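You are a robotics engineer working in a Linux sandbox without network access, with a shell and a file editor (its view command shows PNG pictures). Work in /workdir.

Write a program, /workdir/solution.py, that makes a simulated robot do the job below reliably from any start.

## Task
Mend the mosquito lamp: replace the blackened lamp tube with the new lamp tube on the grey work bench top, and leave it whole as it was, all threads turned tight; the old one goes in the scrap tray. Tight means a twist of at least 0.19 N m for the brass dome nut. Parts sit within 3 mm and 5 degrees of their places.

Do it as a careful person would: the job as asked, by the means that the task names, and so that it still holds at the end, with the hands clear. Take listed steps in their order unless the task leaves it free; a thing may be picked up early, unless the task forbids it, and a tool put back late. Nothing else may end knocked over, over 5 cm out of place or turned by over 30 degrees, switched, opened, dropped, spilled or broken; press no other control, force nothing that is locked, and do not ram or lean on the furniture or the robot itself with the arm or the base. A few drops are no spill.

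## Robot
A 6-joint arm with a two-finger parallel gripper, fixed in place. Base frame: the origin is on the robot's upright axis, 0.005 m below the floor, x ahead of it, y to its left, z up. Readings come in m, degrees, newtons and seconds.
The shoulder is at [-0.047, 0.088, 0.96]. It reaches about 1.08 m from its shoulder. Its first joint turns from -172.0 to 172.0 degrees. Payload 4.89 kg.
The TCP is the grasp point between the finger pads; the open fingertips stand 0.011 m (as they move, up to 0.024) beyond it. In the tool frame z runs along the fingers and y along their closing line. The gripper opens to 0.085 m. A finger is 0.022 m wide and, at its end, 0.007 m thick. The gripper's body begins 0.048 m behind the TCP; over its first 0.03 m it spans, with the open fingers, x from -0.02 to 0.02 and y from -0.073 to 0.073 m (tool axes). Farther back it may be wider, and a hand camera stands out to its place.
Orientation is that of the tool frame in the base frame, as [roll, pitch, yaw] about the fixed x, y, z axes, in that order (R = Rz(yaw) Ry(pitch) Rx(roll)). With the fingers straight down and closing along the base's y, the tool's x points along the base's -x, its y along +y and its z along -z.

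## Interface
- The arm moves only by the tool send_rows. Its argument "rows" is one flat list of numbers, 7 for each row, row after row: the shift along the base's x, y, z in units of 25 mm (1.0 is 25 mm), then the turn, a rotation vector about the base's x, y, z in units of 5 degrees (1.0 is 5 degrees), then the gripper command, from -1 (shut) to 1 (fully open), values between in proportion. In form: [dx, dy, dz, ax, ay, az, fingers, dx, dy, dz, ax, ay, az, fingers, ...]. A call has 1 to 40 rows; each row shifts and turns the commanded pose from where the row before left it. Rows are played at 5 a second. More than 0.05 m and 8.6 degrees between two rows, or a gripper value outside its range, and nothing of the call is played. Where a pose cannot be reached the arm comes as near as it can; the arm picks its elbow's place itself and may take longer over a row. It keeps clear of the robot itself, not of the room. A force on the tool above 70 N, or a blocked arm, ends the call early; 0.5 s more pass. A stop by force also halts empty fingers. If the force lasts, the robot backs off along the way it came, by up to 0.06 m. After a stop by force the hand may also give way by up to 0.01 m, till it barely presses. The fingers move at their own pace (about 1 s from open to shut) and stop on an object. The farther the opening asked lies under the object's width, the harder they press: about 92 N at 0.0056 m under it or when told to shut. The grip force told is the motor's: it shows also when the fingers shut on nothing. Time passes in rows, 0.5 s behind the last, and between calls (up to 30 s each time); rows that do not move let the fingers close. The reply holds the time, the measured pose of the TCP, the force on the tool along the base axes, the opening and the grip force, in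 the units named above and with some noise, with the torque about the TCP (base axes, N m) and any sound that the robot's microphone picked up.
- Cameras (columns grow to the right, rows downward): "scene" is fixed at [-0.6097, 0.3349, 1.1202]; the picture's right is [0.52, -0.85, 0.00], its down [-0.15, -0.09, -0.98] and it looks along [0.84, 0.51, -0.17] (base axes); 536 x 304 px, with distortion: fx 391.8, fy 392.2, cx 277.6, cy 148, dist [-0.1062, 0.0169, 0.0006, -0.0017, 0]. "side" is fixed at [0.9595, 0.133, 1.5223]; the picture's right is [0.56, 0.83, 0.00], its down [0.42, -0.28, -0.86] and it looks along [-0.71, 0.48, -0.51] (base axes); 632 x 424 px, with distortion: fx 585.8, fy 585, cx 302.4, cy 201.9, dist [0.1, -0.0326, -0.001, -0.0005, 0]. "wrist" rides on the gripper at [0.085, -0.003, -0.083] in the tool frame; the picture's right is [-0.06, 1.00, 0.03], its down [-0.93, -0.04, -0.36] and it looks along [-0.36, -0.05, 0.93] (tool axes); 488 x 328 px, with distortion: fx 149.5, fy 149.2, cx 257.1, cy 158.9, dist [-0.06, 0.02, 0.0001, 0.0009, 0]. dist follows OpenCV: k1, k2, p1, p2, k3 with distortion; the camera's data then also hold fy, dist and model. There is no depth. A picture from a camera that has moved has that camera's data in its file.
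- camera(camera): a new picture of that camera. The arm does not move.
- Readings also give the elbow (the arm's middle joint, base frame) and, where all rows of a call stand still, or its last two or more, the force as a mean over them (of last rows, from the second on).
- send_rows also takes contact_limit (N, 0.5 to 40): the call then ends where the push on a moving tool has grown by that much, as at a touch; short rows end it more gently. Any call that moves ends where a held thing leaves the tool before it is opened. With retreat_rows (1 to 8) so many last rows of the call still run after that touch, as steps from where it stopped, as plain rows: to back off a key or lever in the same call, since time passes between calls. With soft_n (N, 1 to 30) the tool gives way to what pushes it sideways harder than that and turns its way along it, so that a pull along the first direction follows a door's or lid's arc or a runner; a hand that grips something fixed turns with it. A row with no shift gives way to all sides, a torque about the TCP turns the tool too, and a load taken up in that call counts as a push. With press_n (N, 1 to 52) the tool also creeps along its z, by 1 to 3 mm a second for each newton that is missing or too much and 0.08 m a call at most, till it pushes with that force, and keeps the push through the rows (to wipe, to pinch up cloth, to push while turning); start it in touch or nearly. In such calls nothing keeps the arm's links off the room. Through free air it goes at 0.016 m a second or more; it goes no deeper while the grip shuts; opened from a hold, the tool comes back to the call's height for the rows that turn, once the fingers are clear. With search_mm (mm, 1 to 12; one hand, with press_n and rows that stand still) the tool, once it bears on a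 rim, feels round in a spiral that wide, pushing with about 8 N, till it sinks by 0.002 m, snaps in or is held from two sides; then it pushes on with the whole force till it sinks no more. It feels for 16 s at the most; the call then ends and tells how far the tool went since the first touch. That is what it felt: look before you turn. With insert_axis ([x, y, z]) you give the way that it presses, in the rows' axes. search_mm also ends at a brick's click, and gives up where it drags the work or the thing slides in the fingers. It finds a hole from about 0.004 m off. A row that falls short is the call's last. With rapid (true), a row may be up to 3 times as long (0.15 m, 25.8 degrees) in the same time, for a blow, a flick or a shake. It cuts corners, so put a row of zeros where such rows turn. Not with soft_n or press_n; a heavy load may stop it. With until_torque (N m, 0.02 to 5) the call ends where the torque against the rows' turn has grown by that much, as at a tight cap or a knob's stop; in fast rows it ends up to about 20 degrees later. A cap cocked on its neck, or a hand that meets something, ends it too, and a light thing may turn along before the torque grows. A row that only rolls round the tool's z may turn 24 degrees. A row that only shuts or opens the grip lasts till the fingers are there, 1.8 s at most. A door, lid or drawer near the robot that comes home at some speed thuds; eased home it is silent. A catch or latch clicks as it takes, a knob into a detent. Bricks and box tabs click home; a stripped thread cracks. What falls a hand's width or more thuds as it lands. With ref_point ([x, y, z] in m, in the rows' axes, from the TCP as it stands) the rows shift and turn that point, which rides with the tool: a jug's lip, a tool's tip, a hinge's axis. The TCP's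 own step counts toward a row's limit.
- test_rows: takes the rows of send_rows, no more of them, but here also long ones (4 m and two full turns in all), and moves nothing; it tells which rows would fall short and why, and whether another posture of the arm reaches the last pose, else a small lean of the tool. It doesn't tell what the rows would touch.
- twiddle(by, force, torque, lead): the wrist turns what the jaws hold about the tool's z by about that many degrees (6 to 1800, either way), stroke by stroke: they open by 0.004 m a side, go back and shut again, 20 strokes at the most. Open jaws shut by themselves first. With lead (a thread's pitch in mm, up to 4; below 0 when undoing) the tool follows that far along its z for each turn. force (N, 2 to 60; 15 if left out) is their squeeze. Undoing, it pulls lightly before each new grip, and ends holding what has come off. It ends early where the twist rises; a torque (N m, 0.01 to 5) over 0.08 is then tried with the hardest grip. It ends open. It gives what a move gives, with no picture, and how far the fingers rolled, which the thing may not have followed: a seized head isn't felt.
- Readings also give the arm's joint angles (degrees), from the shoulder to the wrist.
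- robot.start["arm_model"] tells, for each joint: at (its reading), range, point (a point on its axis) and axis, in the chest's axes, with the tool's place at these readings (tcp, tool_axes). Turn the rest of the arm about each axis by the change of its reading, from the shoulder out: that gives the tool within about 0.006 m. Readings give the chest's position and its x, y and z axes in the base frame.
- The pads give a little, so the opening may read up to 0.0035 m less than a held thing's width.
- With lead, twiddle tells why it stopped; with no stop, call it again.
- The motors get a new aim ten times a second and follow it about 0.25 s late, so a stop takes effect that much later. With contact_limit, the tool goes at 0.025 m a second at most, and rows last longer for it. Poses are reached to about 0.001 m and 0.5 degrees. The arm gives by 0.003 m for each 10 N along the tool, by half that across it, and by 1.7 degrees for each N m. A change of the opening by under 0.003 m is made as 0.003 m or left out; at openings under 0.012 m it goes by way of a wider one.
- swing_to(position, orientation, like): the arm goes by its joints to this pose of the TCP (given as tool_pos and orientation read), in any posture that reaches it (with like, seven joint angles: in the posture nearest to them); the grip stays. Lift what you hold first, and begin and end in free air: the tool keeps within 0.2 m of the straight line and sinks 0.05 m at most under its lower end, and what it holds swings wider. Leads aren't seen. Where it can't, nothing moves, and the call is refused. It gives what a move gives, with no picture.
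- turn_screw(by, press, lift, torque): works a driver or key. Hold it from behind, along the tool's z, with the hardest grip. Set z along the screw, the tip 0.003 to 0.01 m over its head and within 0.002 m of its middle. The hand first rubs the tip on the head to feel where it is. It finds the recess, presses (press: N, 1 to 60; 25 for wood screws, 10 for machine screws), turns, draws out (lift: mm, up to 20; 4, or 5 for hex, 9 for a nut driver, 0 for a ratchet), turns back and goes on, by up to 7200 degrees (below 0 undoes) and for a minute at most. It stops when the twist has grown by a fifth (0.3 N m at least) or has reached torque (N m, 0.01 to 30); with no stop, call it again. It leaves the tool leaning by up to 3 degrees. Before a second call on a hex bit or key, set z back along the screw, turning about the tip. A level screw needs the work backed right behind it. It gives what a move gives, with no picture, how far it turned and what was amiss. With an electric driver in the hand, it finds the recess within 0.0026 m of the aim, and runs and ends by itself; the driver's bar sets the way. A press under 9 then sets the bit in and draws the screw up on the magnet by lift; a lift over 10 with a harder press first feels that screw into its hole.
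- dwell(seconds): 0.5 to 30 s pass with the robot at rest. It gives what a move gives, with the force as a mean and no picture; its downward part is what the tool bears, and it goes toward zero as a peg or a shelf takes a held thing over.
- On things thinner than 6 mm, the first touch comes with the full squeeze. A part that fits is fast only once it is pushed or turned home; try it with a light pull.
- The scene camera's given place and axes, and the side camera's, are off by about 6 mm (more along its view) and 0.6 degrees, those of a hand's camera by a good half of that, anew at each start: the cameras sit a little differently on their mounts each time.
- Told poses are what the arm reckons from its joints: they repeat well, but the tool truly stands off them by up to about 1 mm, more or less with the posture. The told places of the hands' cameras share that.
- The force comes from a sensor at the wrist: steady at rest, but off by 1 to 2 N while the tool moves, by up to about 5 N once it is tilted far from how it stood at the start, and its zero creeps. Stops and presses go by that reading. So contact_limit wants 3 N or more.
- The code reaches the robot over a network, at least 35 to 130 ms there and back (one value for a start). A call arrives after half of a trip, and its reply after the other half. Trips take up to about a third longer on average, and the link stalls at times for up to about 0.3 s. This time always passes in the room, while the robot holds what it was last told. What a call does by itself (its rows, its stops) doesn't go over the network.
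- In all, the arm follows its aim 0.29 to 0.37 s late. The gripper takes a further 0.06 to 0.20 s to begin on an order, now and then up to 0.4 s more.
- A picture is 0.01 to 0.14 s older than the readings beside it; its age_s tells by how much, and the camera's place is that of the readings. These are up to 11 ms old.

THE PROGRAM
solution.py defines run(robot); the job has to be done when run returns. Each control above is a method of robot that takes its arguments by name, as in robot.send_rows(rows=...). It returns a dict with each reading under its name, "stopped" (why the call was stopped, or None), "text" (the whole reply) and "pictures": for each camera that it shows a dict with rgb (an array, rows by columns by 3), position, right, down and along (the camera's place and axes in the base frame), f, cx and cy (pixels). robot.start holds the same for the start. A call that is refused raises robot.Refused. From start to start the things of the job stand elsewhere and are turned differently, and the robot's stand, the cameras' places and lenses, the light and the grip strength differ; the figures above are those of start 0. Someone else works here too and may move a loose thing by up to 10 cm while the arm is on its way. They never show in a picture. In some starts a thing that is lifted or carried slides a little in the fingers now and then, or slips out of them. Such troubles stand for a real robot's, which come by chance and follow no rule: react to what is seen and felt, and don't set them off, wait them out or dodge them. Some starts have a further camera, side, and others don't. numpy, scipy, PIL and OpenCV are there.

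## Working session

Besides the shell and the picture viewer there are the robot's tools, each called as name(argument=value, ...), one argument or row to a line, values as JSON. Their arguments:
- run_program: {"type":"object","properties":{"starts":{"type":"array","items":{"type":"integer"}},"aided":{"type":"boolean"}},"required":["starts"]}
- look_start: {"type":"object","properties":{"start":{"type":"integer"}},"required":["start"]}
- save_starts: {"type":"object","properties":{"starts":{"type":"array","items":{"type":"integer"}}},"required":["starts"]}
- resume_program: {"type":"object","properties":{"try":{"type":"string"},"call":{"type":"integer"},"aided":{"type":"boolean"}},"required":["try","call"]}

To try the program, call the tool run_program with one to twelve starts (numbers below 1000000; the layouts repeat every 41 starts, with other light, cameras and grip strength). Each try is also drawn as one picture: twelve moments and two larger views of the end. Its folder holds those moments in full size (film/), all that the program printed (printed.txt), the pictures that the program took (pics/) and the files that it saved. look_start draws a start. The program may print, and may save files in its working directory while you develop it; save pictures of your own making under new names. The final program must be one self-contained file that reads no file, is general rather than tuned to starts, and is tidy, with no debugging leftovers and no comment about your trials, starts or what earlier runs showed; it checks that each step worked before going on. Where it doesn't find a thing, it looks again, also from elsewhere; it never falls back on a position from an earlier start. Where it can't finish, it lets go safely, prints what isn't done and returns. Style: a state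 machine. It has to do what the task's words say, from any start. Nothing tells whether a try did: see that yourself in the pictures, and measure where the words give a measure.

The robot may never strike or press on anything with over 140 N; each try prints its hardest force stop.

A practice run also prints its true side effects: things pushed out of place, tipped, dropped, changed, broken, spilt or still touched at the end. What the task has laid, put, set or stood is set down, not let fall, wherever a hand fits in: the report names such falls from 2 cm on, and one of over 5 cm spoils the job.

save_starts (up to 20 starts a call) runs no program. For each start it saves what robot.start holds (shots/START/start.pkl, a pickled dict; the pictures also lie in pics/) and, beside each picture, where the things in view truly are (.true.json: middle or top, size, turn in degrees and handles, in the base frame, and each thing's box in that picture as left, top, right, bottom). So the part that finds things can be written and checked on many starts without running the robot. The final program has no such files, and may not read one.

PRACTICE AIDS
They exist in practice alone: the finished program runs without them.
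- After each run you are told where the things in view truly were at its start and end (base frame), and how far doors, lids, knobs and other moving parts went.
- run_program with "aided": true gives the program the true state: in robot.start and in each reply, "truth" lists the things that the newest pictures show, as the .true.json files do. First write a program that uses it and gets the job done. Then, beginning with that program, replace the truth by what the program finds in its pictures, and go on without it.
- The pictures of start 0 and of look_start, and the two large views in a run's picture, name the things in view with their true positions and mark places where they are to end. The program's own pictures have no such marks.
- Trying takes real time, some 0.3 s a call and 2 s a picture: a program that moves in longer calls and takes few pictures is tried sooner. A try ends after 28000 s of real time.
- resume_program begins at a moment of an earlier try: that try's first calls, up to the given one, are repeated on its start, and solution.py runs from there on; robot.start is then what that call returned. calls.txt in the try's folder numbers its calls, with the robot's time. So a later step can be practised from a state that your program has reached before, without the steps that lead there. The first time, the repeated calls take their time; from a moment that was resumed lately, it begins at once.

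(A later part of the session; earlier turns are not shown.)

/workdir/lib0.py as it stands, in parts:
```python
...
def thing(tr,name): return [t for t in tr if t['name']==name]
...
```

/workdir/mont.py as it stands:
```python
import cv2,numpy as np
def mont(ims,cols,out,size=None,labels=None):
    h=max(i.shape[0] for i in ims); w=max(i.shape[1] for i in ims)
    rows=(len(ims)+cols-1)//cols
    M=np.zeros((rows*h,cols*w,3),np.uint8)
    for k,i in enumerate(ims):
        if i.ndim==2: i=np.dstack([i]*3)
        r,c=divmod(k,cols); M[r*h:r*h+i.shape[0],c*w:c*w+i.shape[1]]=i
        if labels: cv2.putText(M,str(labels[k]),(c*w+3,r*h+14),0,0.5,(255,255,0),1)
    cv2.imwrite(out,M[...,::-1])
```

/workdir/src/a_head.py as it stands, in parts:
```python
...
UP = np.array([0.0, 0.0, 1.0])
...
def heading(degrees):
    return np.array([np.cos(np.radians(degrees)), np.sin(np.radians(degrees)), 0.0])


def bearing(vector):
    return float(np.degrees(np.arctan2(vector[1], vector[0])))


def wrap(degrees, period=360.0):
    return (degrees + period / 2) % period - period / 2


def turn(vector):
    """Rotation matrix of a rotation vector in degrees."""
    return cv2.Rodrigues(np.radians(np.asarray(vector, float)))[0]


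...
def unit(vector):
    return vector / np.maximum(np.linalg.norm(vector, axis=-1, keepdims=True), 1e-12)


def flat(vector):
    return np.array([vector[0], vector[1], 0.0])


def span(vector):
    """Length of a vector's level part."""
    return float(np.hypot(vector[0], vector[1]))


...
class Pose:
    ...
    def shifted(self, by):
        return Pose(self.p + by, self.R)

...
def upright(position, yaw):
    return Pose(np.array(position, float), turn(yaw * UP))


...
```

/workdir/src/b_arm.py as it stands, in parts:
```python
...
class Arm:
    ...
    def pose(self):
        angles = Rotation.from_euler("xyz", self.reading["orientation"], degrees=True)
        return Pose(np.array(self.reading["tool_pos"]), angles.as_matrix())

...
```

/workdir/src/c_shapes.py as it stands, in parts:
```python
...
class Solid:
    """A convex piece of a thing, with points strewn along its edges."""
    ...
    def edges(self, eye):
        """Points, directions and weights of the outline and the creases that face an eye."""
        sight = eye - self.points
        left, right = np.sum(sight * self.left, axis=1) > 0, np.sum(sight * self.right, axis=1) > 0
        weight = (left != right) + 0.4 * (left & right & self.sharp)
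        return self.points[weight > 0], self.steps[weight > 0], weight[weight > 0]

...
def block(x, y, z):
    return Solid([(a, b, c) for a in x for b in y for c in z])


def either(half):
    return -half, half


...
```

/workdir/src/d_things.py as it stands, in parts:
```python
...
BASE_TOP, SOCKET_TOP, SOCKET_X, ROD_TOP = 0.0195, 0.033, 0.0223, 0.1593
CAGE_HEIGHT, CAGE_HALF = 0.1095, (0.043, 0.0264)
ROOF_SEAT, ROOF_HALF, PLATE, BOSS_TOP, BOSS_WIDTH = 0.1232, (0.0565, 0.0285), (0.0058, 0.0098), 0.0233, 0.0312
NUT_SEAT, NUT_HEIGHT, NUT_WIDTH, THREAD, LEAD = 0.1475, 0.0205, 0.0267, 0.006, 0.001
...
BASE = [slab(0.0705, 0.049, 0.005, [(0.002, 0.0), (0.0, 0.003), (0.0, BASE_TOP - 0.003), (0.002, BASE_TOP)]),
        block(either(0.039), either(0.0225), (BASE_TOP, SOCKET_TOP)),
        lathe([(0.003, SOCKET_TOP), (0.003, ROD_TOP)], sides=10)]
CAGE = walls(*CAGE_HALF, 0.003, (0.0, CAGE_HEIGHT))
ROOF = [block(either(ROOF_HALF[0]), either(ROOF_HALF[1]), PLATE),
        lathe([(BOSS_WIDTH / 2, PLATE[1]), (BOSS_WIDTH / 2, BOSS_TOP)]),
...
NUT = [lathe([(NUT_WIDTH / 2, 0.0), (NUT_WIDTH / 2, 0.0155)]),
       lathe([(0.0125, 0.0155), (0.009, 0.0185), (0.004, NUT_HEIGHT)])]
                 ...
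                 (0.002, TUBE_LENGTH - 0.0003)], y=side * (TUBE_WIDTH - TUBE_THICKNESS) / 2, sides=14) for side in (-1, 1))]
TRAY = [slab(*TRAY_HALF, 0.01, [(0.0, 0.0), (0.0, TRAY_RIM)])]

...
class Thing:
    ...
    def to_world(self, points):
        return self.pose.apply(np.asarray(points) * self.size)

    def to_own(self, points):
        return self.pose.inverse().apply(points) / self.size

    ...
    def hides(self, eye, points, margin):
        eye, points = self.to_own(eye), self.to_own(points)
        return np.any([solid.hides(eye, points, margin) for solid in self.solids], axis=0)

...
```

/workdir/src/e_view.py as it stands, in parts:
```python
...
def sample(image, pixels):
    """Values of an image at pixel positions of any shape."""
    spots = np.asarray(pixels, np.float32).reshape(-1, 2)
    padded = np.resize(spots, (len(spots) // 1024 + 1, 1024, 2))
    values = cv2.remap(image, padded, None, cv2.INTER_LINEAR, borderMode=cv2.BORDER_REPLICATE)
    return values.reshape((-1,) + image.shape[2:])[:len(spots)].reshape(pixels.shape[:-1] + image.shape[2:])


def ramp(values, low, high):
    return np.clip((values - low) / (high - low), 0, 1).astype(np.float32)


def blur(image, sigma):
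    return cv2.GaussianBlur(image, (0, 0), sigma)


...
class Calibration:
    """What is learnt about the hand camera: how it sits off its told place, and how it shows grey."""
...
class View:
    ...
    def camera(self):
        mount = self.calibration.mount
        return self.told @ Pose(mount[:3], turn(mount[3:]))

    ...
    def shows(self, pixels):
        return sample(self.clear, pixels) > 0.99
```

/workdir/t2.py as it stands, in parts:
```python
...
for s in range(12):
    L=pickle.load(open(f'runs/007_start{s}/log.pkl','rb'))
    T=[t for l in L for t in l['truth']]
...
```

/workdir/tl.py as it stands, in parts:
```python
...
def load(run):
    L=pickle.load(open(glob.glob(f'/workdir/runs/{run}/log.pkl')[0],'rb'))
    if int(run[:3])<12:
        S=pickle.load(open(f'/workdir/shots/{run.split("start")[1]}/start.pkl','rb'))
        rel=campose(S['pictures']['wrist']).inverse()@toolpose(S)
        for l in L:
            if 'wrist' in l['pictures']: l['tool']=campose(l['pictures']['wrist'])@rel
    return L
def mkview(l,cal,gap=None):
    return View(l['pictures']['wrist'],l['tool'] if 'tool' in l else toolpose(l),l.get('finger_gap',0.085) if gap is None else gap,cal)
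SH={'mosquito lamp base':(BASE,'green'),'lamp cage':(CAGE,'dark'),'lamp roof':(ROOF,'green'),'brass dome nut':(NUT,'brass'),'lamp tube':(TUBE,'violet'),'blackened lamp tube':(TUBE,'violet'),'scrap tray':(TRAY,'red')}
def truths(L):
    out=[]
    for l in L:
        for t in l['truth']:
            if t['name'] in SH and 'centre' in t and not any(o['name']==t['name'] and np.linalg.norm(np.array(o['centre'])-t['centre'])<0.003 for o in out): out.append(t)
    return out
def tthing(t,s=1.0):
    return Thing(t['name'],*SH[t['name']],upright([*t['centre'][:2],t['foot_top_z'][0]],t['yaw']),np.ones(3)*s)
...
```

View /workdir/v/a.png

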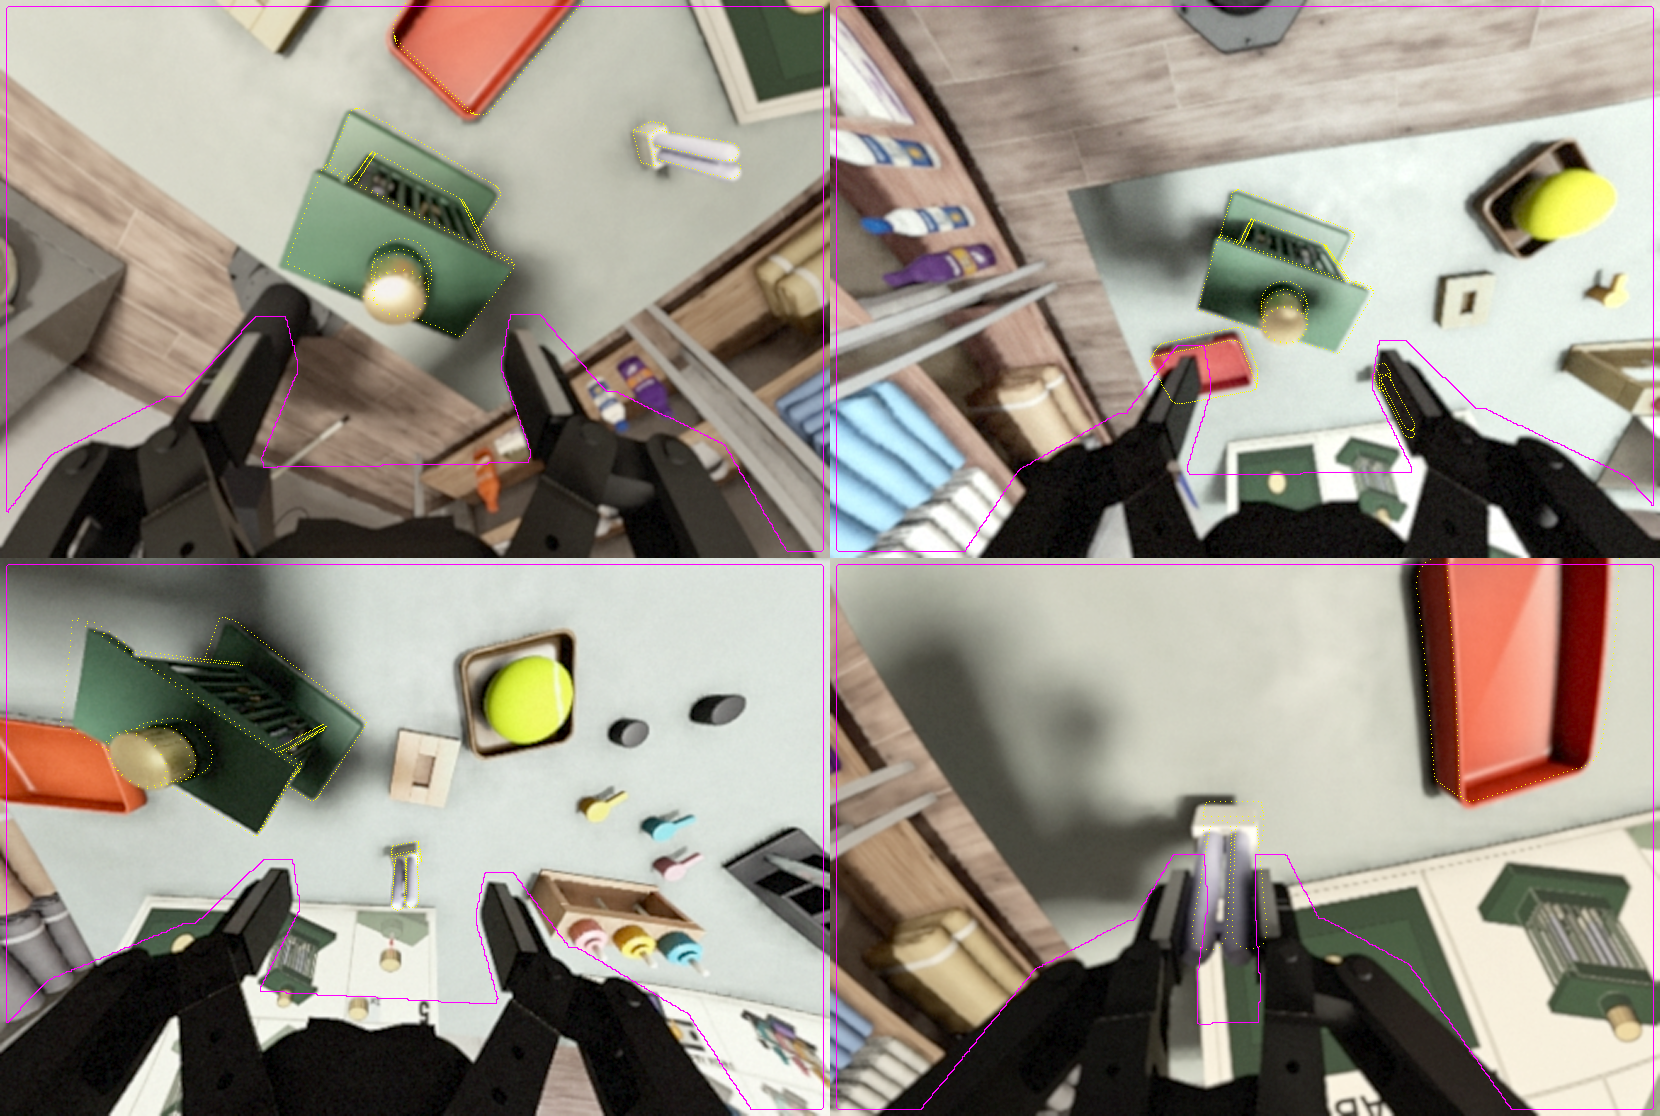

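```bash
cd /workdir && python - <<'EOF'
s=open('src/d_things.py').read()
s=s.replace('''TRAY = [slab''','''WHOLE_LAMP = [Solid(solid.corners + height * UP)
              for solids, height in ((BASE[:1], 0.0), (CAGE_HULL, BASE_TOP), (ROOF, ROOF_SEAT), (NUT, NUT_SEAT))
              for solid in solids]
TRAY = [slab''').replace('''ROOF = [block''','''CAGE_HULL = [block(either(CAGE_HALF[0]), either(CAGE_HALF[1]), (0.0, CAGE_HEIGHT))]
ROOF = [block''')
open('src/d_things.py','w').write(s)
EOF
cat > src/f_fit.py <<'EOF'


# ---------------------------------------------------------------- fitting outlines to pictures

class Edges:
    """A thing's edges that a view should show, each matched to the picture's nearest clear edge."""

    def __init__(self, thing, view, others, search):
        eye = view.camera.p
        points, steps, weight = map(np.concatenate, zip(*(solid.edges(thing.to_own(eye)) for solid in thing.solids)))
        world = thing.to_world(points)
        pixels = view.pixels(world)
        keep = view.shows(pixels) & ~thing.hides(eye, world, -0.0002)
        for other in others:
            keep &= ~other.hides(eye, world + 0.003 * unit(eye - world), 0.001)
        self.view, self.points, pixels = view, points[keep], pixels[keep]
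        along = view.pixels(thing.to_world(self.points + steps[keep])) - pixels
        self.length = weight[keep] * np.minimum(np.linalg.norm(along, axis=1), 6)
        along = unit(along)
        self.normal = along[:, ::-1] * (1, -1)

        offsets = np.arange(-search - 1.5, search + 1.6, 0.5)
        line = pixels[:, None] + offsets[:, None] * self.normal[:, None]
        profile = np.mean([sample(view.rgb, line + k * along[:, None]) for k in (-1, 0, 1)], axis=0)
        slope = (profile[:, 2:] - profile[:, :-2]) / (profile.mean(axis=1, keepdims=True) + 60)
        shade = slope.mean(axis=2, keepdims=True)
        strength = np.sqrt(shade[..., 0] ** 2 + 3 * np.sum((slope - shade) ** 2, axis=2))
        strength = ndimage.convolve1d(strength, [0.25, 0.5, 0.25], axis=1, mode="nearest")
        before, here, after = strength[:, :-2], strength[:, 1:-1], strength[:, 2:]
        shift = offsets[2:-2] + 0.25 * (after - before) / np.maximum(2 * here - before - after, 1e-6)
        clarity = (here > before) * (here >= after) * here ** 2 / (here ** 2 + 0.04 ** 2)
        best = np.arange(len(pixels)), np.argmax(clarity * here ** 0.3 * np.exp(-(shift / search) ** 2), axis=1)
        self.shift, self.clarity = np.clip(shift[best], -search, search), clarity[best]
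        self.target = np.sum(pixels * self.normal, axis=1) + self.shift

    def misses(self, thing):
        return self.target - np.sum(self.view.pixels(thing.to_world(self.points)) * self.normal, axis=1)


def agreement(thing, views, others=()):
    """The share of a thing's edges that the pictures bear out."""
    found = [Edges(thing, view, others, 2.0) for view in views]
    borne = sum(np.sum(e.length * e.clarity * np.exp(-(e.shift / 1.2) ** 2)) for e in found)
    return float(borne / (20 + sum(e.length.sum() for e in found)))


def leeway(shift=0.01, lift=0.0, tilt=0.0, yaw=20.0, size=0.0, stretch=0.0):
    """How far each of a thing's nine figures may be off before a fit."""
    return np.array([shift, shift, lift, tilt, tilt, yaw, size, stretch, stretch])


def changed(thing, change, pivot):
    rotation = turn(change[3:6])
    return replace(thing, pose=Pose(pivot + change[:3] + rotation @ (thing.pose.p - pivot), rotation @ thing.pose.R),
                   size=thing.size * (1 + change[6] + np.array([change[7], change[8], 0.0])))


def fit(thing, views, doubt, others=(), searches=(6, 4, 3, 2, 2), calibrate=False):
    """A copy of the thing, moved onto its edges in the pictures. Can also correct the camera's mount."""
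    calibration, pivot = views[0].calibration, thing.middle
    doubt = np.concatenate([doubt, np.repeat([0.004, 0.5], 3) * calibrate])
    state = np.concatenate([np.zeros(9), calibration.mount])
    free = np.flatnonzero(doubt)

    def place(values):
        calibration.mount = values[9:].copy()
        return changed(thing, values, pivot)

    def misses(values, found):
        placed = place(values)
        return np.concatenate([edges.misses(placed) for edges in found])

    for search in searches:
        found = [Edges(place(state), view, others, search) for view in views]
        trust = np.concatenate([edges.length * edges.clarity for edges in found]) / search ** 2
        miss = misses(state, found)
        slopes = np.column_stack([(miss - misses(state + 0.01 * np.diag(doubt)[k], found)) / 0.01 for k in free])
        step = np.zeros(len(free))
        for softness in (1.0, 0.6, 0.4, 0.3):
            weight = trust / (1 + ((miss - slopes @ step) / (softness * search)) ** 2) ** 2
            step = np.linalg.solve(slopes.T * weight @ slopes + np.eye(len(free)),
                                   slopes.T * weight @ miss - state[free] / doubt[free])
        state[free] += step * doubt[free]
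    return place(state)
EOF
cat > t4.py <<'EOF'
from tl import *
rng=np.random.default_rng(0); CAL={}
for s in range(12):
    L=load(f'007_start{s}'); cal=Calibration(); V=[mkview(l,cal) for l in L]; T=truths(L)
    b=[t for t in T if t['name']=='mosquito lamp base'][0]; tb=tthing(b); sc=(b['size'][2]+b['size'][0]+b['size'][1])/(0.1593+0.141+0.098)
    lamp=Thing('lamp',WHOLE_LAMP,'green',upright(tb.pose.p+rng.normal(0,0.004,3),tb.pose.yaw+rng.normal(0,4)))
    t=time.time()
    lamp=fit(lamp,V[1:10],leeway(lift=0.01,size=0.04),searches=(8,6,4,3),calibrate=True)
    e0=(lamp.pose.p-tb.pose.p)*1e3
    lamp=fit(lamp,V[4:15],leeway(lift=0.01,size=0.04),searches=(8,6,4,3,2,2),calibrate=True)
    print(s,e0,(lamp.pose.p-tb.pose.p)*1e3,'yaw %.1f sc %.3f %.3f'%(lamp.pose.yaw-tb.pose.yaw,lamp.size[0],lamp.size[0]-sc),cal.mount*[1e3,1e3,1e3,1,1,1],'q %.2f %.2f'%(agreement(lamp,V[10:15]),agreement(lamp,V[1:4])),'%.1fs'%(time.time()-t))
    CAL[s]=(cal.mount,lamp.pose.p,lamp.pose.yaw,lamp.size[0])
    q=[t for t in T if t['name']=='lamp tube' and span(np.array(t['centre'])-tb.pose.p)>0.06][0]; tq=tthing(q,lamp.size[0])
    tube=replace(tq,pose=upright(flat(tq.pose.p+rng.normal(0,0.002,3))+lamp.pose.p[2]*UP,tq.pose.yaw+rng.normal(0,10)))
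    tube=fit(tube,V[15:18],leeway(),others=[lamp],searches=(4,3,2,2))
    print('      tube',(tube.pose.p-tq.pose.p)*1e3,'%.1f q %.2f'%(wrap(tube.pose.yaw-tq.pose.yaw),agreement(tube,V[15:18],[lamp])))
pickle.dump(CAL,open('cal.pkl','wb'))
EOF
python t4.py
```

```text
0 [-2.345  1.704 -0.659] [-0.094  0.03  -0.37 ] yaw -0.2 sc 0.991 -0.008 [ 0.532 -1.378 -0.807 -0.111  0.424 -0.018] q 0.66 0.67 0.5s
      tube [ 0.066 -0.399 -0.37 ] 3.5 q 0.53
1 [-1.578  1.566 -1.44 ] [-0.179  0.081 -2.063] yaw -0.0 sc 0.975 -0.009 [-0.092 -0.655 -0.195  0.245  0.201 -0.097] q 0.69 0.79 0.5s
      tube [ 0.267 -0.251 -2.063] -2.2 q 0.64
2 [-1.335  0.922 -1.45 ] [-0.72  -0.05  -1.964] yaw 0.5 sc 0.983 -0.006 [-1.319  1.462  0.775  0.024  0.404  0.079] q 0.75 0.77 0.6s
      tube [-0.974  0.602 -0.964] 2.1 q 0.72
3 [ 0.196 -0.519  0.442] [-0.792  0.215  0.19 ] yaw 0.6 sc 1.009 -0.005 [ 0.055  1.488  0.923 -0.312  0.018  0.047] q 0.68 0.74 0.5s
      tube [-0.259 -0.549  0.19 ] -2.2 q 0.64
4 [ 1.378 -0.906  3.768] [ 0.36  -0.221  3.948] yaw 0.2 sc 1.000 -0.010 [ 2.866 -0.402  0.427  0.133  0.296  0.025] q 0.65 0.66 0.5s
      tube [0.056 0.11  3.948] -2.4 q 0.56
5 [0.011 0.001 2.671] [0.812 0.794 2.073] yaw -0.1 sc 0.995 -0.006 [ 1.117  0.355 -0.369  0.13   0.074  0.185] q 0.75 0.78 0.5s
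      tube [0.895 1.315 2.073] 0.1 q 0.70
6 [-0.059 -1.182  2.654] [-0.293 -0.44   2.599] yaw 0.2 sc 1.001 -0.003 [4.487 2.199 0.73  0.121 0.204 0.306] q 0.70 0.76 0.5s
      tube [0.764 0.874 2.599] -3.3 q 0.62
7 [-0.271 -0.337 -2.133] [-0.37   0.025 -2.166] yaw -0.1 sc 0.997 -0.005 [ 2.496  2.616  1.361  0.181 -0.097  0.385] q 0.69 0.74 0.5s
      tube [-0.517  0.388 -2.166] 2.6 q 0.64
8 [-0.048  1.84   2.991] [-0.047  0.333  2.617] yaw -0.2 sc 0.994 -0.008 [ 1.506  0.383 -0.495 -0.456  0.21   0.043] q 0.71 0.76 0.5s
      tube [-0.08   0.101  2.617] 1.2 q 0.60
9 [ 0.165 -1.165 -2.905] [ 0.975 -0.816 -4.459] yaw -0.4 sc 0.954 -0.005 [ 4.827 -1.423 -1.437 -0.196 -0.16   0.188] q 0.74 0.72 0.5s
      tube [ 1.06  -0.928 -4.459] 1.3 q 0.67
10 [ 0.78   0.857 -0.576] [-0.494  0.346 -0.308] yaw -0.3 sc 0.937 -0.007 [ 3.862 -0.249  0.167  0.071  0.192  0.002] q 0.70 0.78 0.5s
      tube [-1.015  0.821 -0.308] -1.5 q 0.61
11 [ 1.838 -0.22   3.266] [ 0.875 -0.165  3.535] yaw -0.5 sc 1.004 -0.006 [ 2.555  0.613  0.269  0.2    0.122 -0.411] q 0.71 0.75 0.5s
      tube [0.749 0.171 4.535] -0.7 q 0.67
```

```bash
cd /workdir && cat >> tl.py <<'EOF'
def calibrated(s):
    L=load(f'007_start{s}'); cal=Calibration(); V=[mkview(l,cal) for l in L]; T=truths(L)
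    m,p,yaw,sc=pickle.load(open('/workdir/cal.pkl','rb'))[s]
    b=[t for t in T if t['name']=='mosquito lamp base'][0]
    dz=b['foot_top_z'][0]-p[2]; cal.mount=m.copy(); cal.mount[:3]+=V[5].told.R.T@(dz*UP)
    lamp=Thing('lamp',WHOLE_LAMP,'green',upright(p+dz*UP,yaw),np.ones(3)*(sc+0.003))
    tube=tthing([t for t in T if t['name']=='lamp tube' and span(np.array(t['centre'])-p)>0.06][0],sc+0.006)
    tr=[t for l in L for t in l['truth'] if t['name']=='scrap tray' and 'top' in t][0]
    tray=Thing('tray',TRAY,'red',upright(flat(tr['top'])+lamp.pose.p[2]*UP,tr['yaw']),np.array([(tr['size'][0]+0.01)/0.13,(tr['size'][1]+0.01)/0.089,1]))
    return V,cal,lamp,tube,tray
EOF
cat > t5.py <<'EOF'
from tl import *
ims=[]
for s in range(12):
    V,cal,lamp,tube,tray=calibrated(s)
    g=np.mgrid[-0.3:0.3:0.005,-0.3:0.3:0.005].reshape(2,-1).T
    P=lamp.pose.p+np.c_[g,np.zeros(len(g))]; P=P[(np.hypot(*g.T)>0.09)&(np.hypot(*g.T)<0.16)]
    def col(P,vs=V[1:]):
        out=[]
        for v in vs:
            u=v.pixels(P); out.append(sample(blur(v.rgb,0.8),u)[v.shows(u)&~lamp.hides(v.camera.p,P,-0.001)])
        return np.vstack(out)
    c=col(P); grey=np.median(c/c.mean(1,keepdims=True).clip(1),axis=0)
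    def ch(c):
        c=c/grey+12; return np.log(c[:,[0,2]]/c[:,1:2])
    print(s,grey,'bright',[int(np.median(col(P,[v]))) for v in V[2:15]],'per view',np.std([np.median(ch(col(P,[v])),0) for v in V[4:15]],0))
    im=np.full((400,400,3),255,np.uint8); 
    for k in range(-5,6): cv2.line(im,(200+40*k,0),(200+40*k,400),(200,200,200) if k else (0,0,0)); cv2.line(im,(0,200+40*k),(400,200+40*k),(200,200,200) if k else (0,0,0))
    rng=np.random.default_rng(0)
    sets=[(c[::8],(128,128,128)),(col(lamp.to_world(rng.uniform([0.025,-0.025,0.133],[0.053,0.025,0.133],(100,3))*np.c_[rng.choice([-1,1],100),np.ones((100,2))])),(0,160,0)),
      (col(lamp.to_world(rng.uniform([0.05,-0.045,0.0195],[0.066,0.045,0.0195],(100,3))*np.c_[rng.choice([-1,1],100),np.ones((100,2))])),(0,200,200)),
      (col(lamp.to_world(rng.uniform([-0.007,-0.007,0.1675],[0.007,0.007,0.1675],(40,3)))),(230,160,0)),
      (col(tray.to_world(rng.uniform([-0.05,-0.03,0.01],[0.05,0.03,0.02],(40,3)))),(255,0,0)),
      (col(tube.to_world(rng.uniform([0,-0.008,0.03],[0,0.008,0.09],(40,3)))),(100,0,255))]
    for c,k in sets:
        u=np.clip(ch(c)*[400,-400]+200,0,399).astype(int); im[u[:,1],u[:,0]]=k
    ims.append(im)
mont(ims,4,'v/a.png',labels=list(range(12)))
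EOF
python t5.py
```

```text
0 [0.978 1.034 0.987] bright [215, 200, 197, 142, 210, 206, 206, 198, 190, 193, 191, 174, 178] per view [0.003 0.005]
1 [0.985 1.032 0.983] bright [198, 203, 195, 179, 203, 217, 202, 191, 203, 193, 202, 191, 192] per view [0.002 0.005]
2 [0.983 1.037 0.979] bright [158, 191, 172, 130, 187, 204, 184, 179, 199, 166, 166, 164, 162] per view [0.004 0.015]
3 [0.975 0.98  1.044] bright [195, 187, 149, 157, 203, 198, 186, 199, 205, 200, 201, 187, 206] per view [0.003 0.004]
4 [1.032 1.033 0.934] bright [214, 210, 194, 136, 162, 188, 208, 208, 175, 195, 204, 186, 193] per view [0.003 0.007]
5 [0.987 1.024 0.987] bright [191, 182, 167, 149, 207, 184, 222, 200, 187, 215, 208, 199, 207] per view [0.003 0.009]
6 [1.06  1.037 0.89 ] bright [125, 153, 144, 124, 178, 169, 138, 137, 152, 173, 175, 168, 149] per view [0.01  0.018]
7 [1.05  0.996 0.95 ] bright [190, 198, 179, 131, 189, 228, 193, 192, 204, 197, 189, 175, 170] per view [0.005 0.011]
8 [1.04  1.034 0.923] bright [236, 210, 206, 170, 215, 208, 240, 233, 232, 229, 238, 236, 229] per view [0.003 0.009]
9 [0.999 1.023 0.973] bright [178, 199, 158, 138, 177, 184, 184, 181, 169, 176, 178, 163, 170] per view [0.002 0.009]
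10 [1.001 1.008 0.99 ] bright [198, 196, 191, 125, 209, 203, 203, 209, 197, 201, 205, 202, 214] per view [0.002 0.011]
11 [1.024 0.997 0.978] bright [207, 179, 172, 167, 195, 201, 176, 177, 183, 190, 191, 179, 195] per view [0.003 0.004]
```

View /workdir/v/a.png

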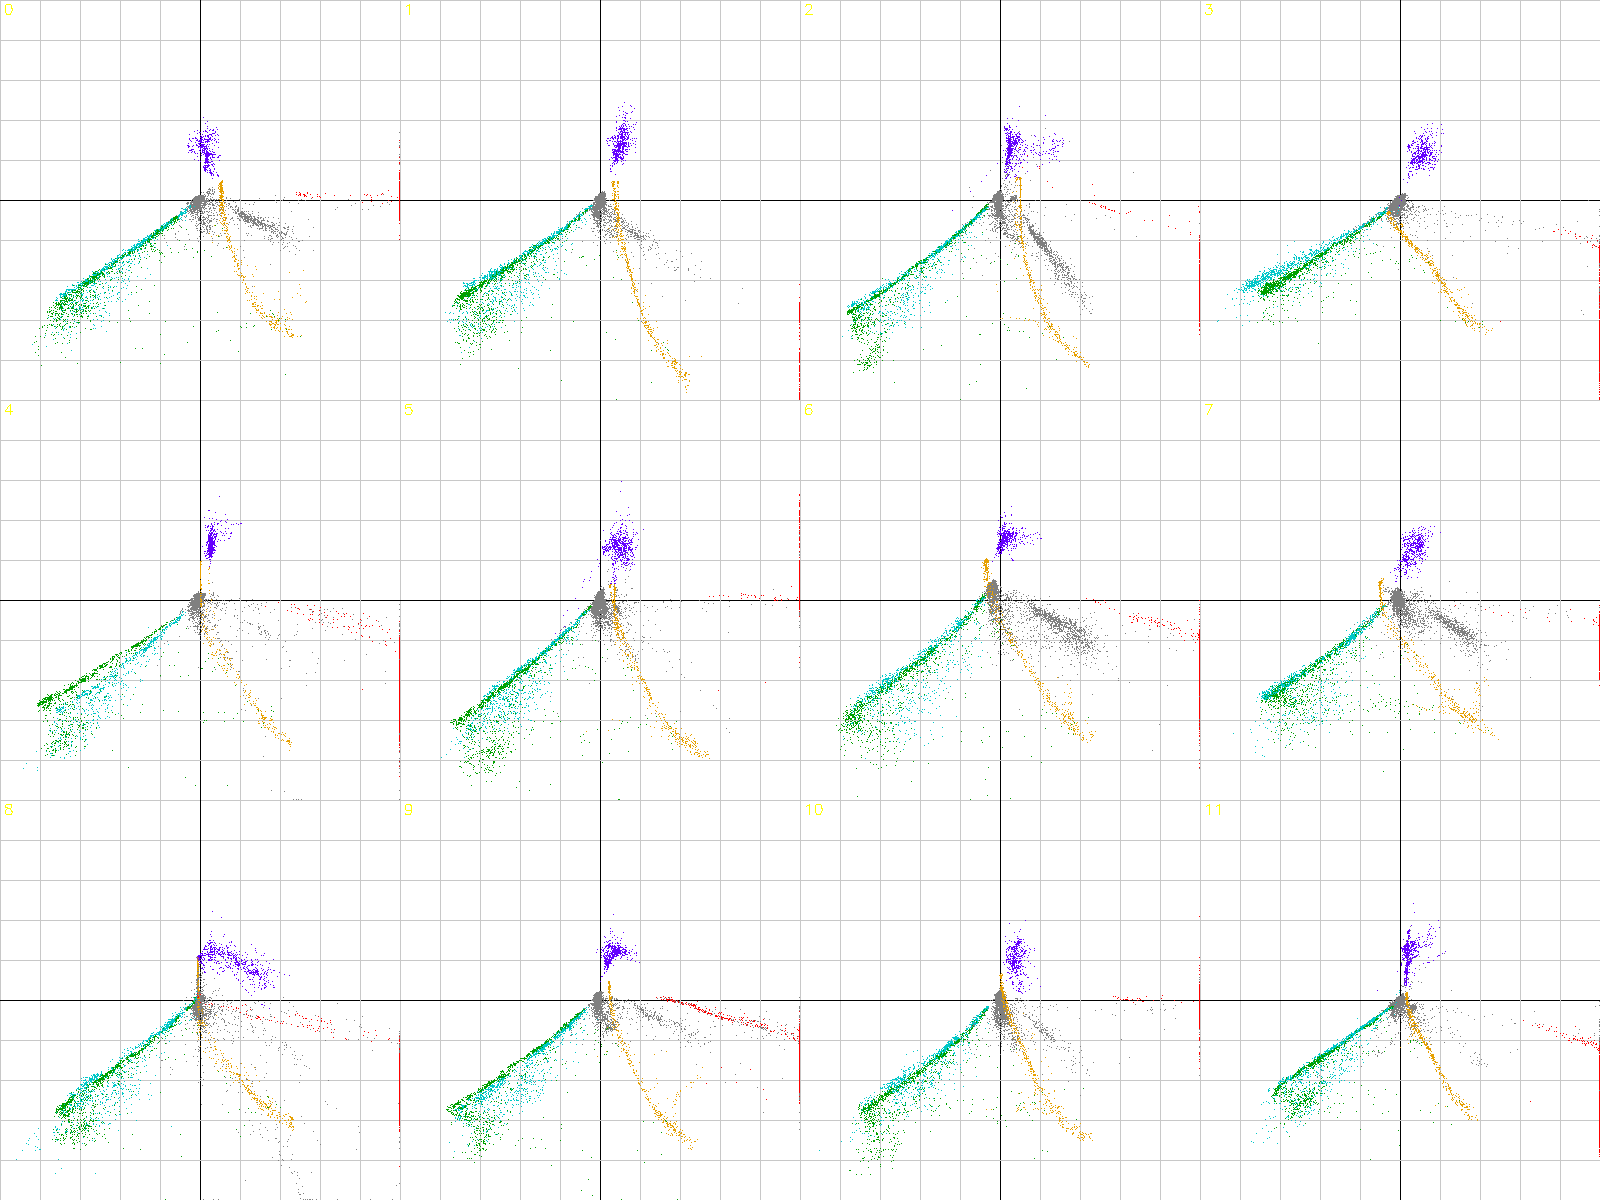

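```bash
cd /workdir && cat >> src/e_view.py <<'EOF'

    def tints(self, sigma):
        """Redness and blueness against the bench's grey, and the brightness."""
        rgb = blur(self.rgb, sigma) / self.calibration.grey.astype(np.float32) + 12
        return np.log(rgb[..., 0] / rgb[..., 1]), np.log(rgb[..., 2] / rgb[..., 1]), rgb.mean(axis=2)

    def roughness(self):
        shade = np.log(self.rgb.mean(axis=2) + 40)
        return blur(np.abs(blur(shade, 0.9) - blur(shade, 1.8)), 1.0)

    def colour(self, name):
        """How much each pixel looks like a colour, from 0 to 1."""
        red, blue, bright = self.tints(0.8)
        hue, depth = np.degrees(np.arctan2(blue, red)), np.hypot(red, blue)
        if name == "violet":
            unclipped = ramp(self.rgb[..., 1], 252, 240)
            return ramp(blue, 0.035, 0.08) * ramp(depth, 0.4, 0.28) * ramp(red, -0.1, -0.04) * unclipped
        if name == "brass":
            return ramp(abs(wrap(hue + 65)), 40, 25) * ramp(depth, 0.08, 0.18) * ramp(depth, 1.1, 0.8)
        if name == "red":
            return ramp(abs(wrap(hue + 15)), 35, 25) * ramp(red, 0.22, 0.45)
        green = ramp(abs(wrap(hue + 135)), 35, 22) * ramp(depth, 0.05, 0.13)
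        return np.maximum(green, ramp(bright, 65, 40)) if name == "dark green" else green

    def bare(self):
        """The pixels that show the bare bench top."""
        red, blue, bright = self.tints(1.2)
        clipped = blur(self.rgb, 1.2).max(axis=2) > 245
        off = np.hypot(red, 0.6 * (blue + 0.02 * ramp(bright, 180, 80)))
        plain = (off < 0.04 + 0.04 * clipped) & (self.roughness() < 0.008) & (bright > 30) & (self.clear > 0)
        labels, count = ndimage.label(ndimage.binary_opening(plain, iterations=2))
        areas = np.bincount(labels.ravel())
        greys = np.bincount(labels[off < 0.018], minlength=count + 1)
        keep = (areas > 150) & (greys > 0.3 * areas) & (np.arange(count + 1) > 0)
        return ndimage.binary_dilation(keep[labels], iterations=2).astype(np.float32)


def bench_grey(views, spots):
    """The commonest colour of the smooth, bright places among some spots at about bench height."""
    found = []
    for view in views:
        pixels = view.pixels(spots)
        rgb = sample(blur(view.rgb, 1.5), pixels)
        smooth = view.shows(pixels) & (sample(view.roughness(), pixels) < 0.005)
        found.append(rgb[smooth & (rgb.min(axis=1) > 90) & (rgb.max(axis=1) < 248)])
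    shades = np.vstack(found + [np.ones((1, 3))])
    shades = shades[::len(shades) // 1500 + 1]
    shades /= shades.mean(axis=1, keepdims=True)
    alike = np.linalg.norm(shades[:, None] - shades, axis=2) < 0.012
    return shades[alike[np.argmax(alike.sum(axis=1))]].mean(axis=0)
EOF
cat > src/g_search.py <<'EOF'


# ---------------------------------------------------------------- searching the bench

def lattice(centre, radius, height, step):
    """A block of points that stands on a spot, as an array of shape (nx, ny, nz, 3)."""
    across = np.arange(-round(radius / step), round(radius / step) + 1) * step
    return centre + np.stack(np.meshgrid(across, across, np.arange(0, height + step / 2, step), indexing="ij"), axis=-1)


def resting(thing, spot, yaw, roll=(0, 0, 0)):
    """A copy of the thing that rests on a spot, upright or rolled onto another side."""
    rolled = replace(thing, pose=Pose(np.zeros(3), turn(yaw * UP) @ turn(roll)))
    return replace(thing, pose=rolled.pose.shifted(spot - flat(rolled.middle) - rolled.corners[:, 2].min() * UP))


def guesses(thing, views, centre, radius, rolls=((0, 0, 0),), others=(), count=4):
    """The likeliest places of a thing near a spot on the bench, judged by its colour in all views."""
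    corners = np.vstack([resting(thing, np.zeros(3), 0, roll).corners for roll in rolls])
    extent, height = np.hypot(*corners.T[:2]).max() + 0.02, corners[:, 2].max()
    step = 0.008 if extent > 0.075 else 0.004
    points = lattice(centre, radius + extent, height, step)
    votes, voters = np.zeros(points.shape[:3], np.float32), np.full(points.shape[:3], 0.5, np.float32)
    for view in views:
        pixels = view.pixels(points)
        shown = view.shows(pixels)
        votes += shown * sample(view.colour(thing.colour), pixels)
        voters += shown
    votes = (votes / voters) ** 2
    for other in others:
        likely = votes > 0.05
        votes[likely] *= other.distance(points[likely]) > 0.004

    offsets = lattice(np.zeros(3), extent, height, step)
    rim, width = len(offsets) // 2, len(points) - len(offsets) + 1

    def mean_vote(chosen):
        cells = np.random.default_rng(0).permutation(np.argwhere(chosen.reshape(offsets.shape[:3])))[:150]
        return sum(votes[i:i + width, j:j + width, k] for i, j, k in cells) / len(cells)

    ways = [(yaw, roll) for roll in rolls for yaw in range(0, 360 if any(roll) else 180, 15)]
    scores = []
    for way in ways:
        distance = resting(thing, np.zeros(3), *way).distance(offsets.reshape(-1, 3))
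        scores.append(mean_vote(distance < step / 4) - mean_vote((distance > 0.007) & (distance < 0.018)))
    best, way = np.max(scores, axis=0), np.argmax(scores, axis=0)
    peaks = np.argwhere((best == ndimage.maximum_filter(best, 7)) & (best > 0.05))
    peaks = sorted(map(tuple, peaks), key=lambda peak: -best[peak])[:count]
    return [(float(best[i, j]), resting(thing, points[i + rim, j + rim, 0], *ways[way[i, j]])) for i, j in peaks]


class Bench:
    """The room on the bench: a place is free if some view has looked through it at the bare top."""

    STEP = 0.008

    def __init__(self, views, centre):
        points = lattice(centre, 0.44, 0.28, self.STEP)
        free = np.zeros(points.shape[:3], np.float32)
        for view in views:
            free += sample(view.bare(), view.pixels(points))
        self.origin, self.spots = points[0, 0, 0], points[:, :, 0]
        self.taken = np.logical_and.accumulate(free < 0.7, axis=2)
        self.taken[:, :, 0] |= free[:, :, 0] < 1.5
        self.room = ndimage.distance_transform_edt(~self.taken) * self.STEP
EOF
cat > t6.py <<'EOF'
from tl import *
for s in range(12):
    V,cal,lamp,tube,tray=calibrated(s); m=cal.mount.copy(); cal.mount*=0
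    c=heading(bearing(V[0].hand.pose.p))*0.76+0.74*UP
    t=time.time(); cal.grey=bench_grey(V[:4],lattice(c,0.45,0,0.01).reshape(-1,3))
    G=guesses(replace(lamp,size=np.ones(3)),V[:4],c,0.55)
    def rep(G,th): return ' | '.join('%.2f d%.0f y%.0f'%(q,span(g.pose.p-th.pose.p)*1e3,wrap(g.pose.yaw-th.pose.yaw,180)) for q,g in G)
    g0=cal.grey; cal.mount=m; cal.grey=bench_grey(V[4:10],lattice(lamp.pose.p,0.16,0,0.005).reshape(-1,3))
    print(s,g0,cal.grey,rep(G,lamp),'%.1fs'%(time.time()-t)); t=time.time()
    print('     tube',rep(guesses(tube,V[1:10],lamp.pose.p,0.42,others=[lamp]),tube),'%.1fs'%(time.time()-t)); t=time.time()
    print('     tray',rep(guesses(tray,V[1:10],lamp.pose.p,0.42),tray),'%.1fs'%(time.time()-t))
EOF
python t6.py
```

```text
0 [0.976 1.035 0.989] [0.976 1.035 0.989] 0.32 d21 y35 | 0.24 d356 y35 | 0.23 d394 y-55 | 0.21 d421 y65 0.6s
     tube 0.37 d3 y20 1.0s
     tray 0.69 d0 y0 0.1s
1 [0.984 1.031 0.985] [0.984 1.031 0.985] 0.35 d10 y9 | 0.20 d318 y9 | 0.19 d247 y-66 | 0.19 d265 y-66 0.5s
     tube 0.42 d2 y79 0.9s
     tray 0.72 d6 y8 | 0.12 d628 y8 0.1s
2 [0.977 1.037 0.986] [0.977 1.037 0.986] 0.37 d22 y-83 | 0.29 d308 y67 | 0.26 d294 y67 | 0.18 d354 y-8 0.6s
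     tube 0.34 d2 y-56 0.9s
     tray 0.69 d5 y6 | 0.08 d622 y6 0.1s
3 [0.975 0.979 1.046] [0.975 0.979 1.046] 0.26 d22 y-77 | 0.22 d243 y-17 | 0.20 d182 y-62 | 0.20 d58 y-17 0.6s
     tube 0.39 d1 y-63 0.9s
     tray 0.73 d1 y7 0.1s
4 [1.03  1.033 0.938] [1.031 1.034 0.935] 0.39 d32 y-74 | 0.25 d96 y-74 | 0.17 d312 y-29 | 0.15 d352 y46 0.6s
     tube 0.46 d2 y62 | 0.18 d570 y-13 | 0.09 d488 y-73 | 0.09 d528 y-58 0.9s
     tray 0.70 d8 y-3 0.1s
5 [0.985 1.022 0.993] [0.984 1.022 0.994] 0.36 d40 y-71 | 0.25 d189 y-71 | 0.25 d215 y-11 | 0.13 d207 y4 0.5s
     tube 0.35 d1 y-35 | 0.07 d225 y40 | 0.06 d374 y-5 1.0s
     tray 0.73 d11 y6 | 0.12 d592 y21 | 0.07 d702 y-84 0.1s
6 [1.042 1.041 0.917] [1.04  1.039 0.921] 0.31 d13 y43 | 0.31 d31 y88 | 0.05 d256 y-32 0.6s
     tube 0.40 d1 y-11 1.0s
     tray 0.70 d3 y-5 | 0.06 d708 y-50 0.1s
7 [1.041 0.997 0.962] [1.043 0.996 0.961] 0.45 d31 y78 | 0.28 d75 y78 | 0.25 d454 y78 | 0.22 d414 y-42 0.6s
     tube 0.37 d2 y19 | 0.11 d236 y4 1.0s
     tray 0.73 d4 y-4 | 0.16 d474 y56 0.1s
8 [1.041 1.037 0.922] [1.04  1.036 0.923] 0.30 d39 y74 | 0.28 d298 y89 | 0.25 d30 y-76 | 0.24 d240 y-61 0.6s
     tube 0.19 d1 y9 1.0s
     tray 0.51 d3 y8 0.1s
9 [0.996 1.025 0.979] [0.995 1.024 0.981] 0.24 d42 y16 | 0.19 d347 y-59 | 0.18 d421 y46 | 0.16 d345 y76 0.6s
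     tube 0.37 d1 y27 | 0.05 d208 y42 0.9s
     tray 0.56 d5 y-6 0.1s
10 [0.997 1.007 0.996] [0.999 1.007 0.995] 0.37 d10 y8 | 0.26 d388 y-52 | 0.25 d342 y68 | 0.16 d248 y68 0.6s
     tube 0.31 d1 y-1 | 0.08 d153 y-1 0.9s
     tray 0.73 d6 y5 0.1s
11 [1.025 0.996 0.979] [1.023 0.998 0.979] 0.33 d9 y45 | 0.26 d291 y15 | 0.25 d271 y45 | 0.24 d240 y-45 0.6s
     tube 0.38 d4 y12 | 0.09 d506 y87 | 0.08 d496 y87 | 0.07 d453 y-63 1.1s
     tray 0.71 d9 y-3 0.1s
```

```bash
cd /workdir && cat > t7.py <<'EOF'
from tl import *
ims=[];ims2=[]
for s in range(12):
    V,cal,lamp,tube,tray=calibrated(s)
    cal.grey=bench_grey(V[4:10],lattice(lamp.pose.p,0.16,0,0.005).reshape(-1,3))
    v=V[5+s%3]; im=v.rgb.astype(np.uint8).copy(); b=v.bare()>0; im[b]=im[b]*[0.6,0.6,0.3]+[0,30,150]; ims.append(cv2.resize(im,None,fx=0.86,fy=0.86))
    t=time.time(); B=Bench(V[1:15],lamp.pose.p); h=B.taken.sum(2)
    im=cv2.applyColorMap((h*7).astype(np.uint8),cv2.COLORMAP_JET)[...,::-1].copy(); im[h==0]=255
    ims2.append(cv2.resize(im.transpose(1,0,2)[:,::-1],None,fx=3,fy=3,interpolation=0))
print(time.time()-t)
mont(ims,4,'v/a.png',labels=list(range(12))); mont(ims2,4,'v/b.png',labels=list(range(12)))
EOF
python t7.py
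```

```text
0.5935611724853516
```

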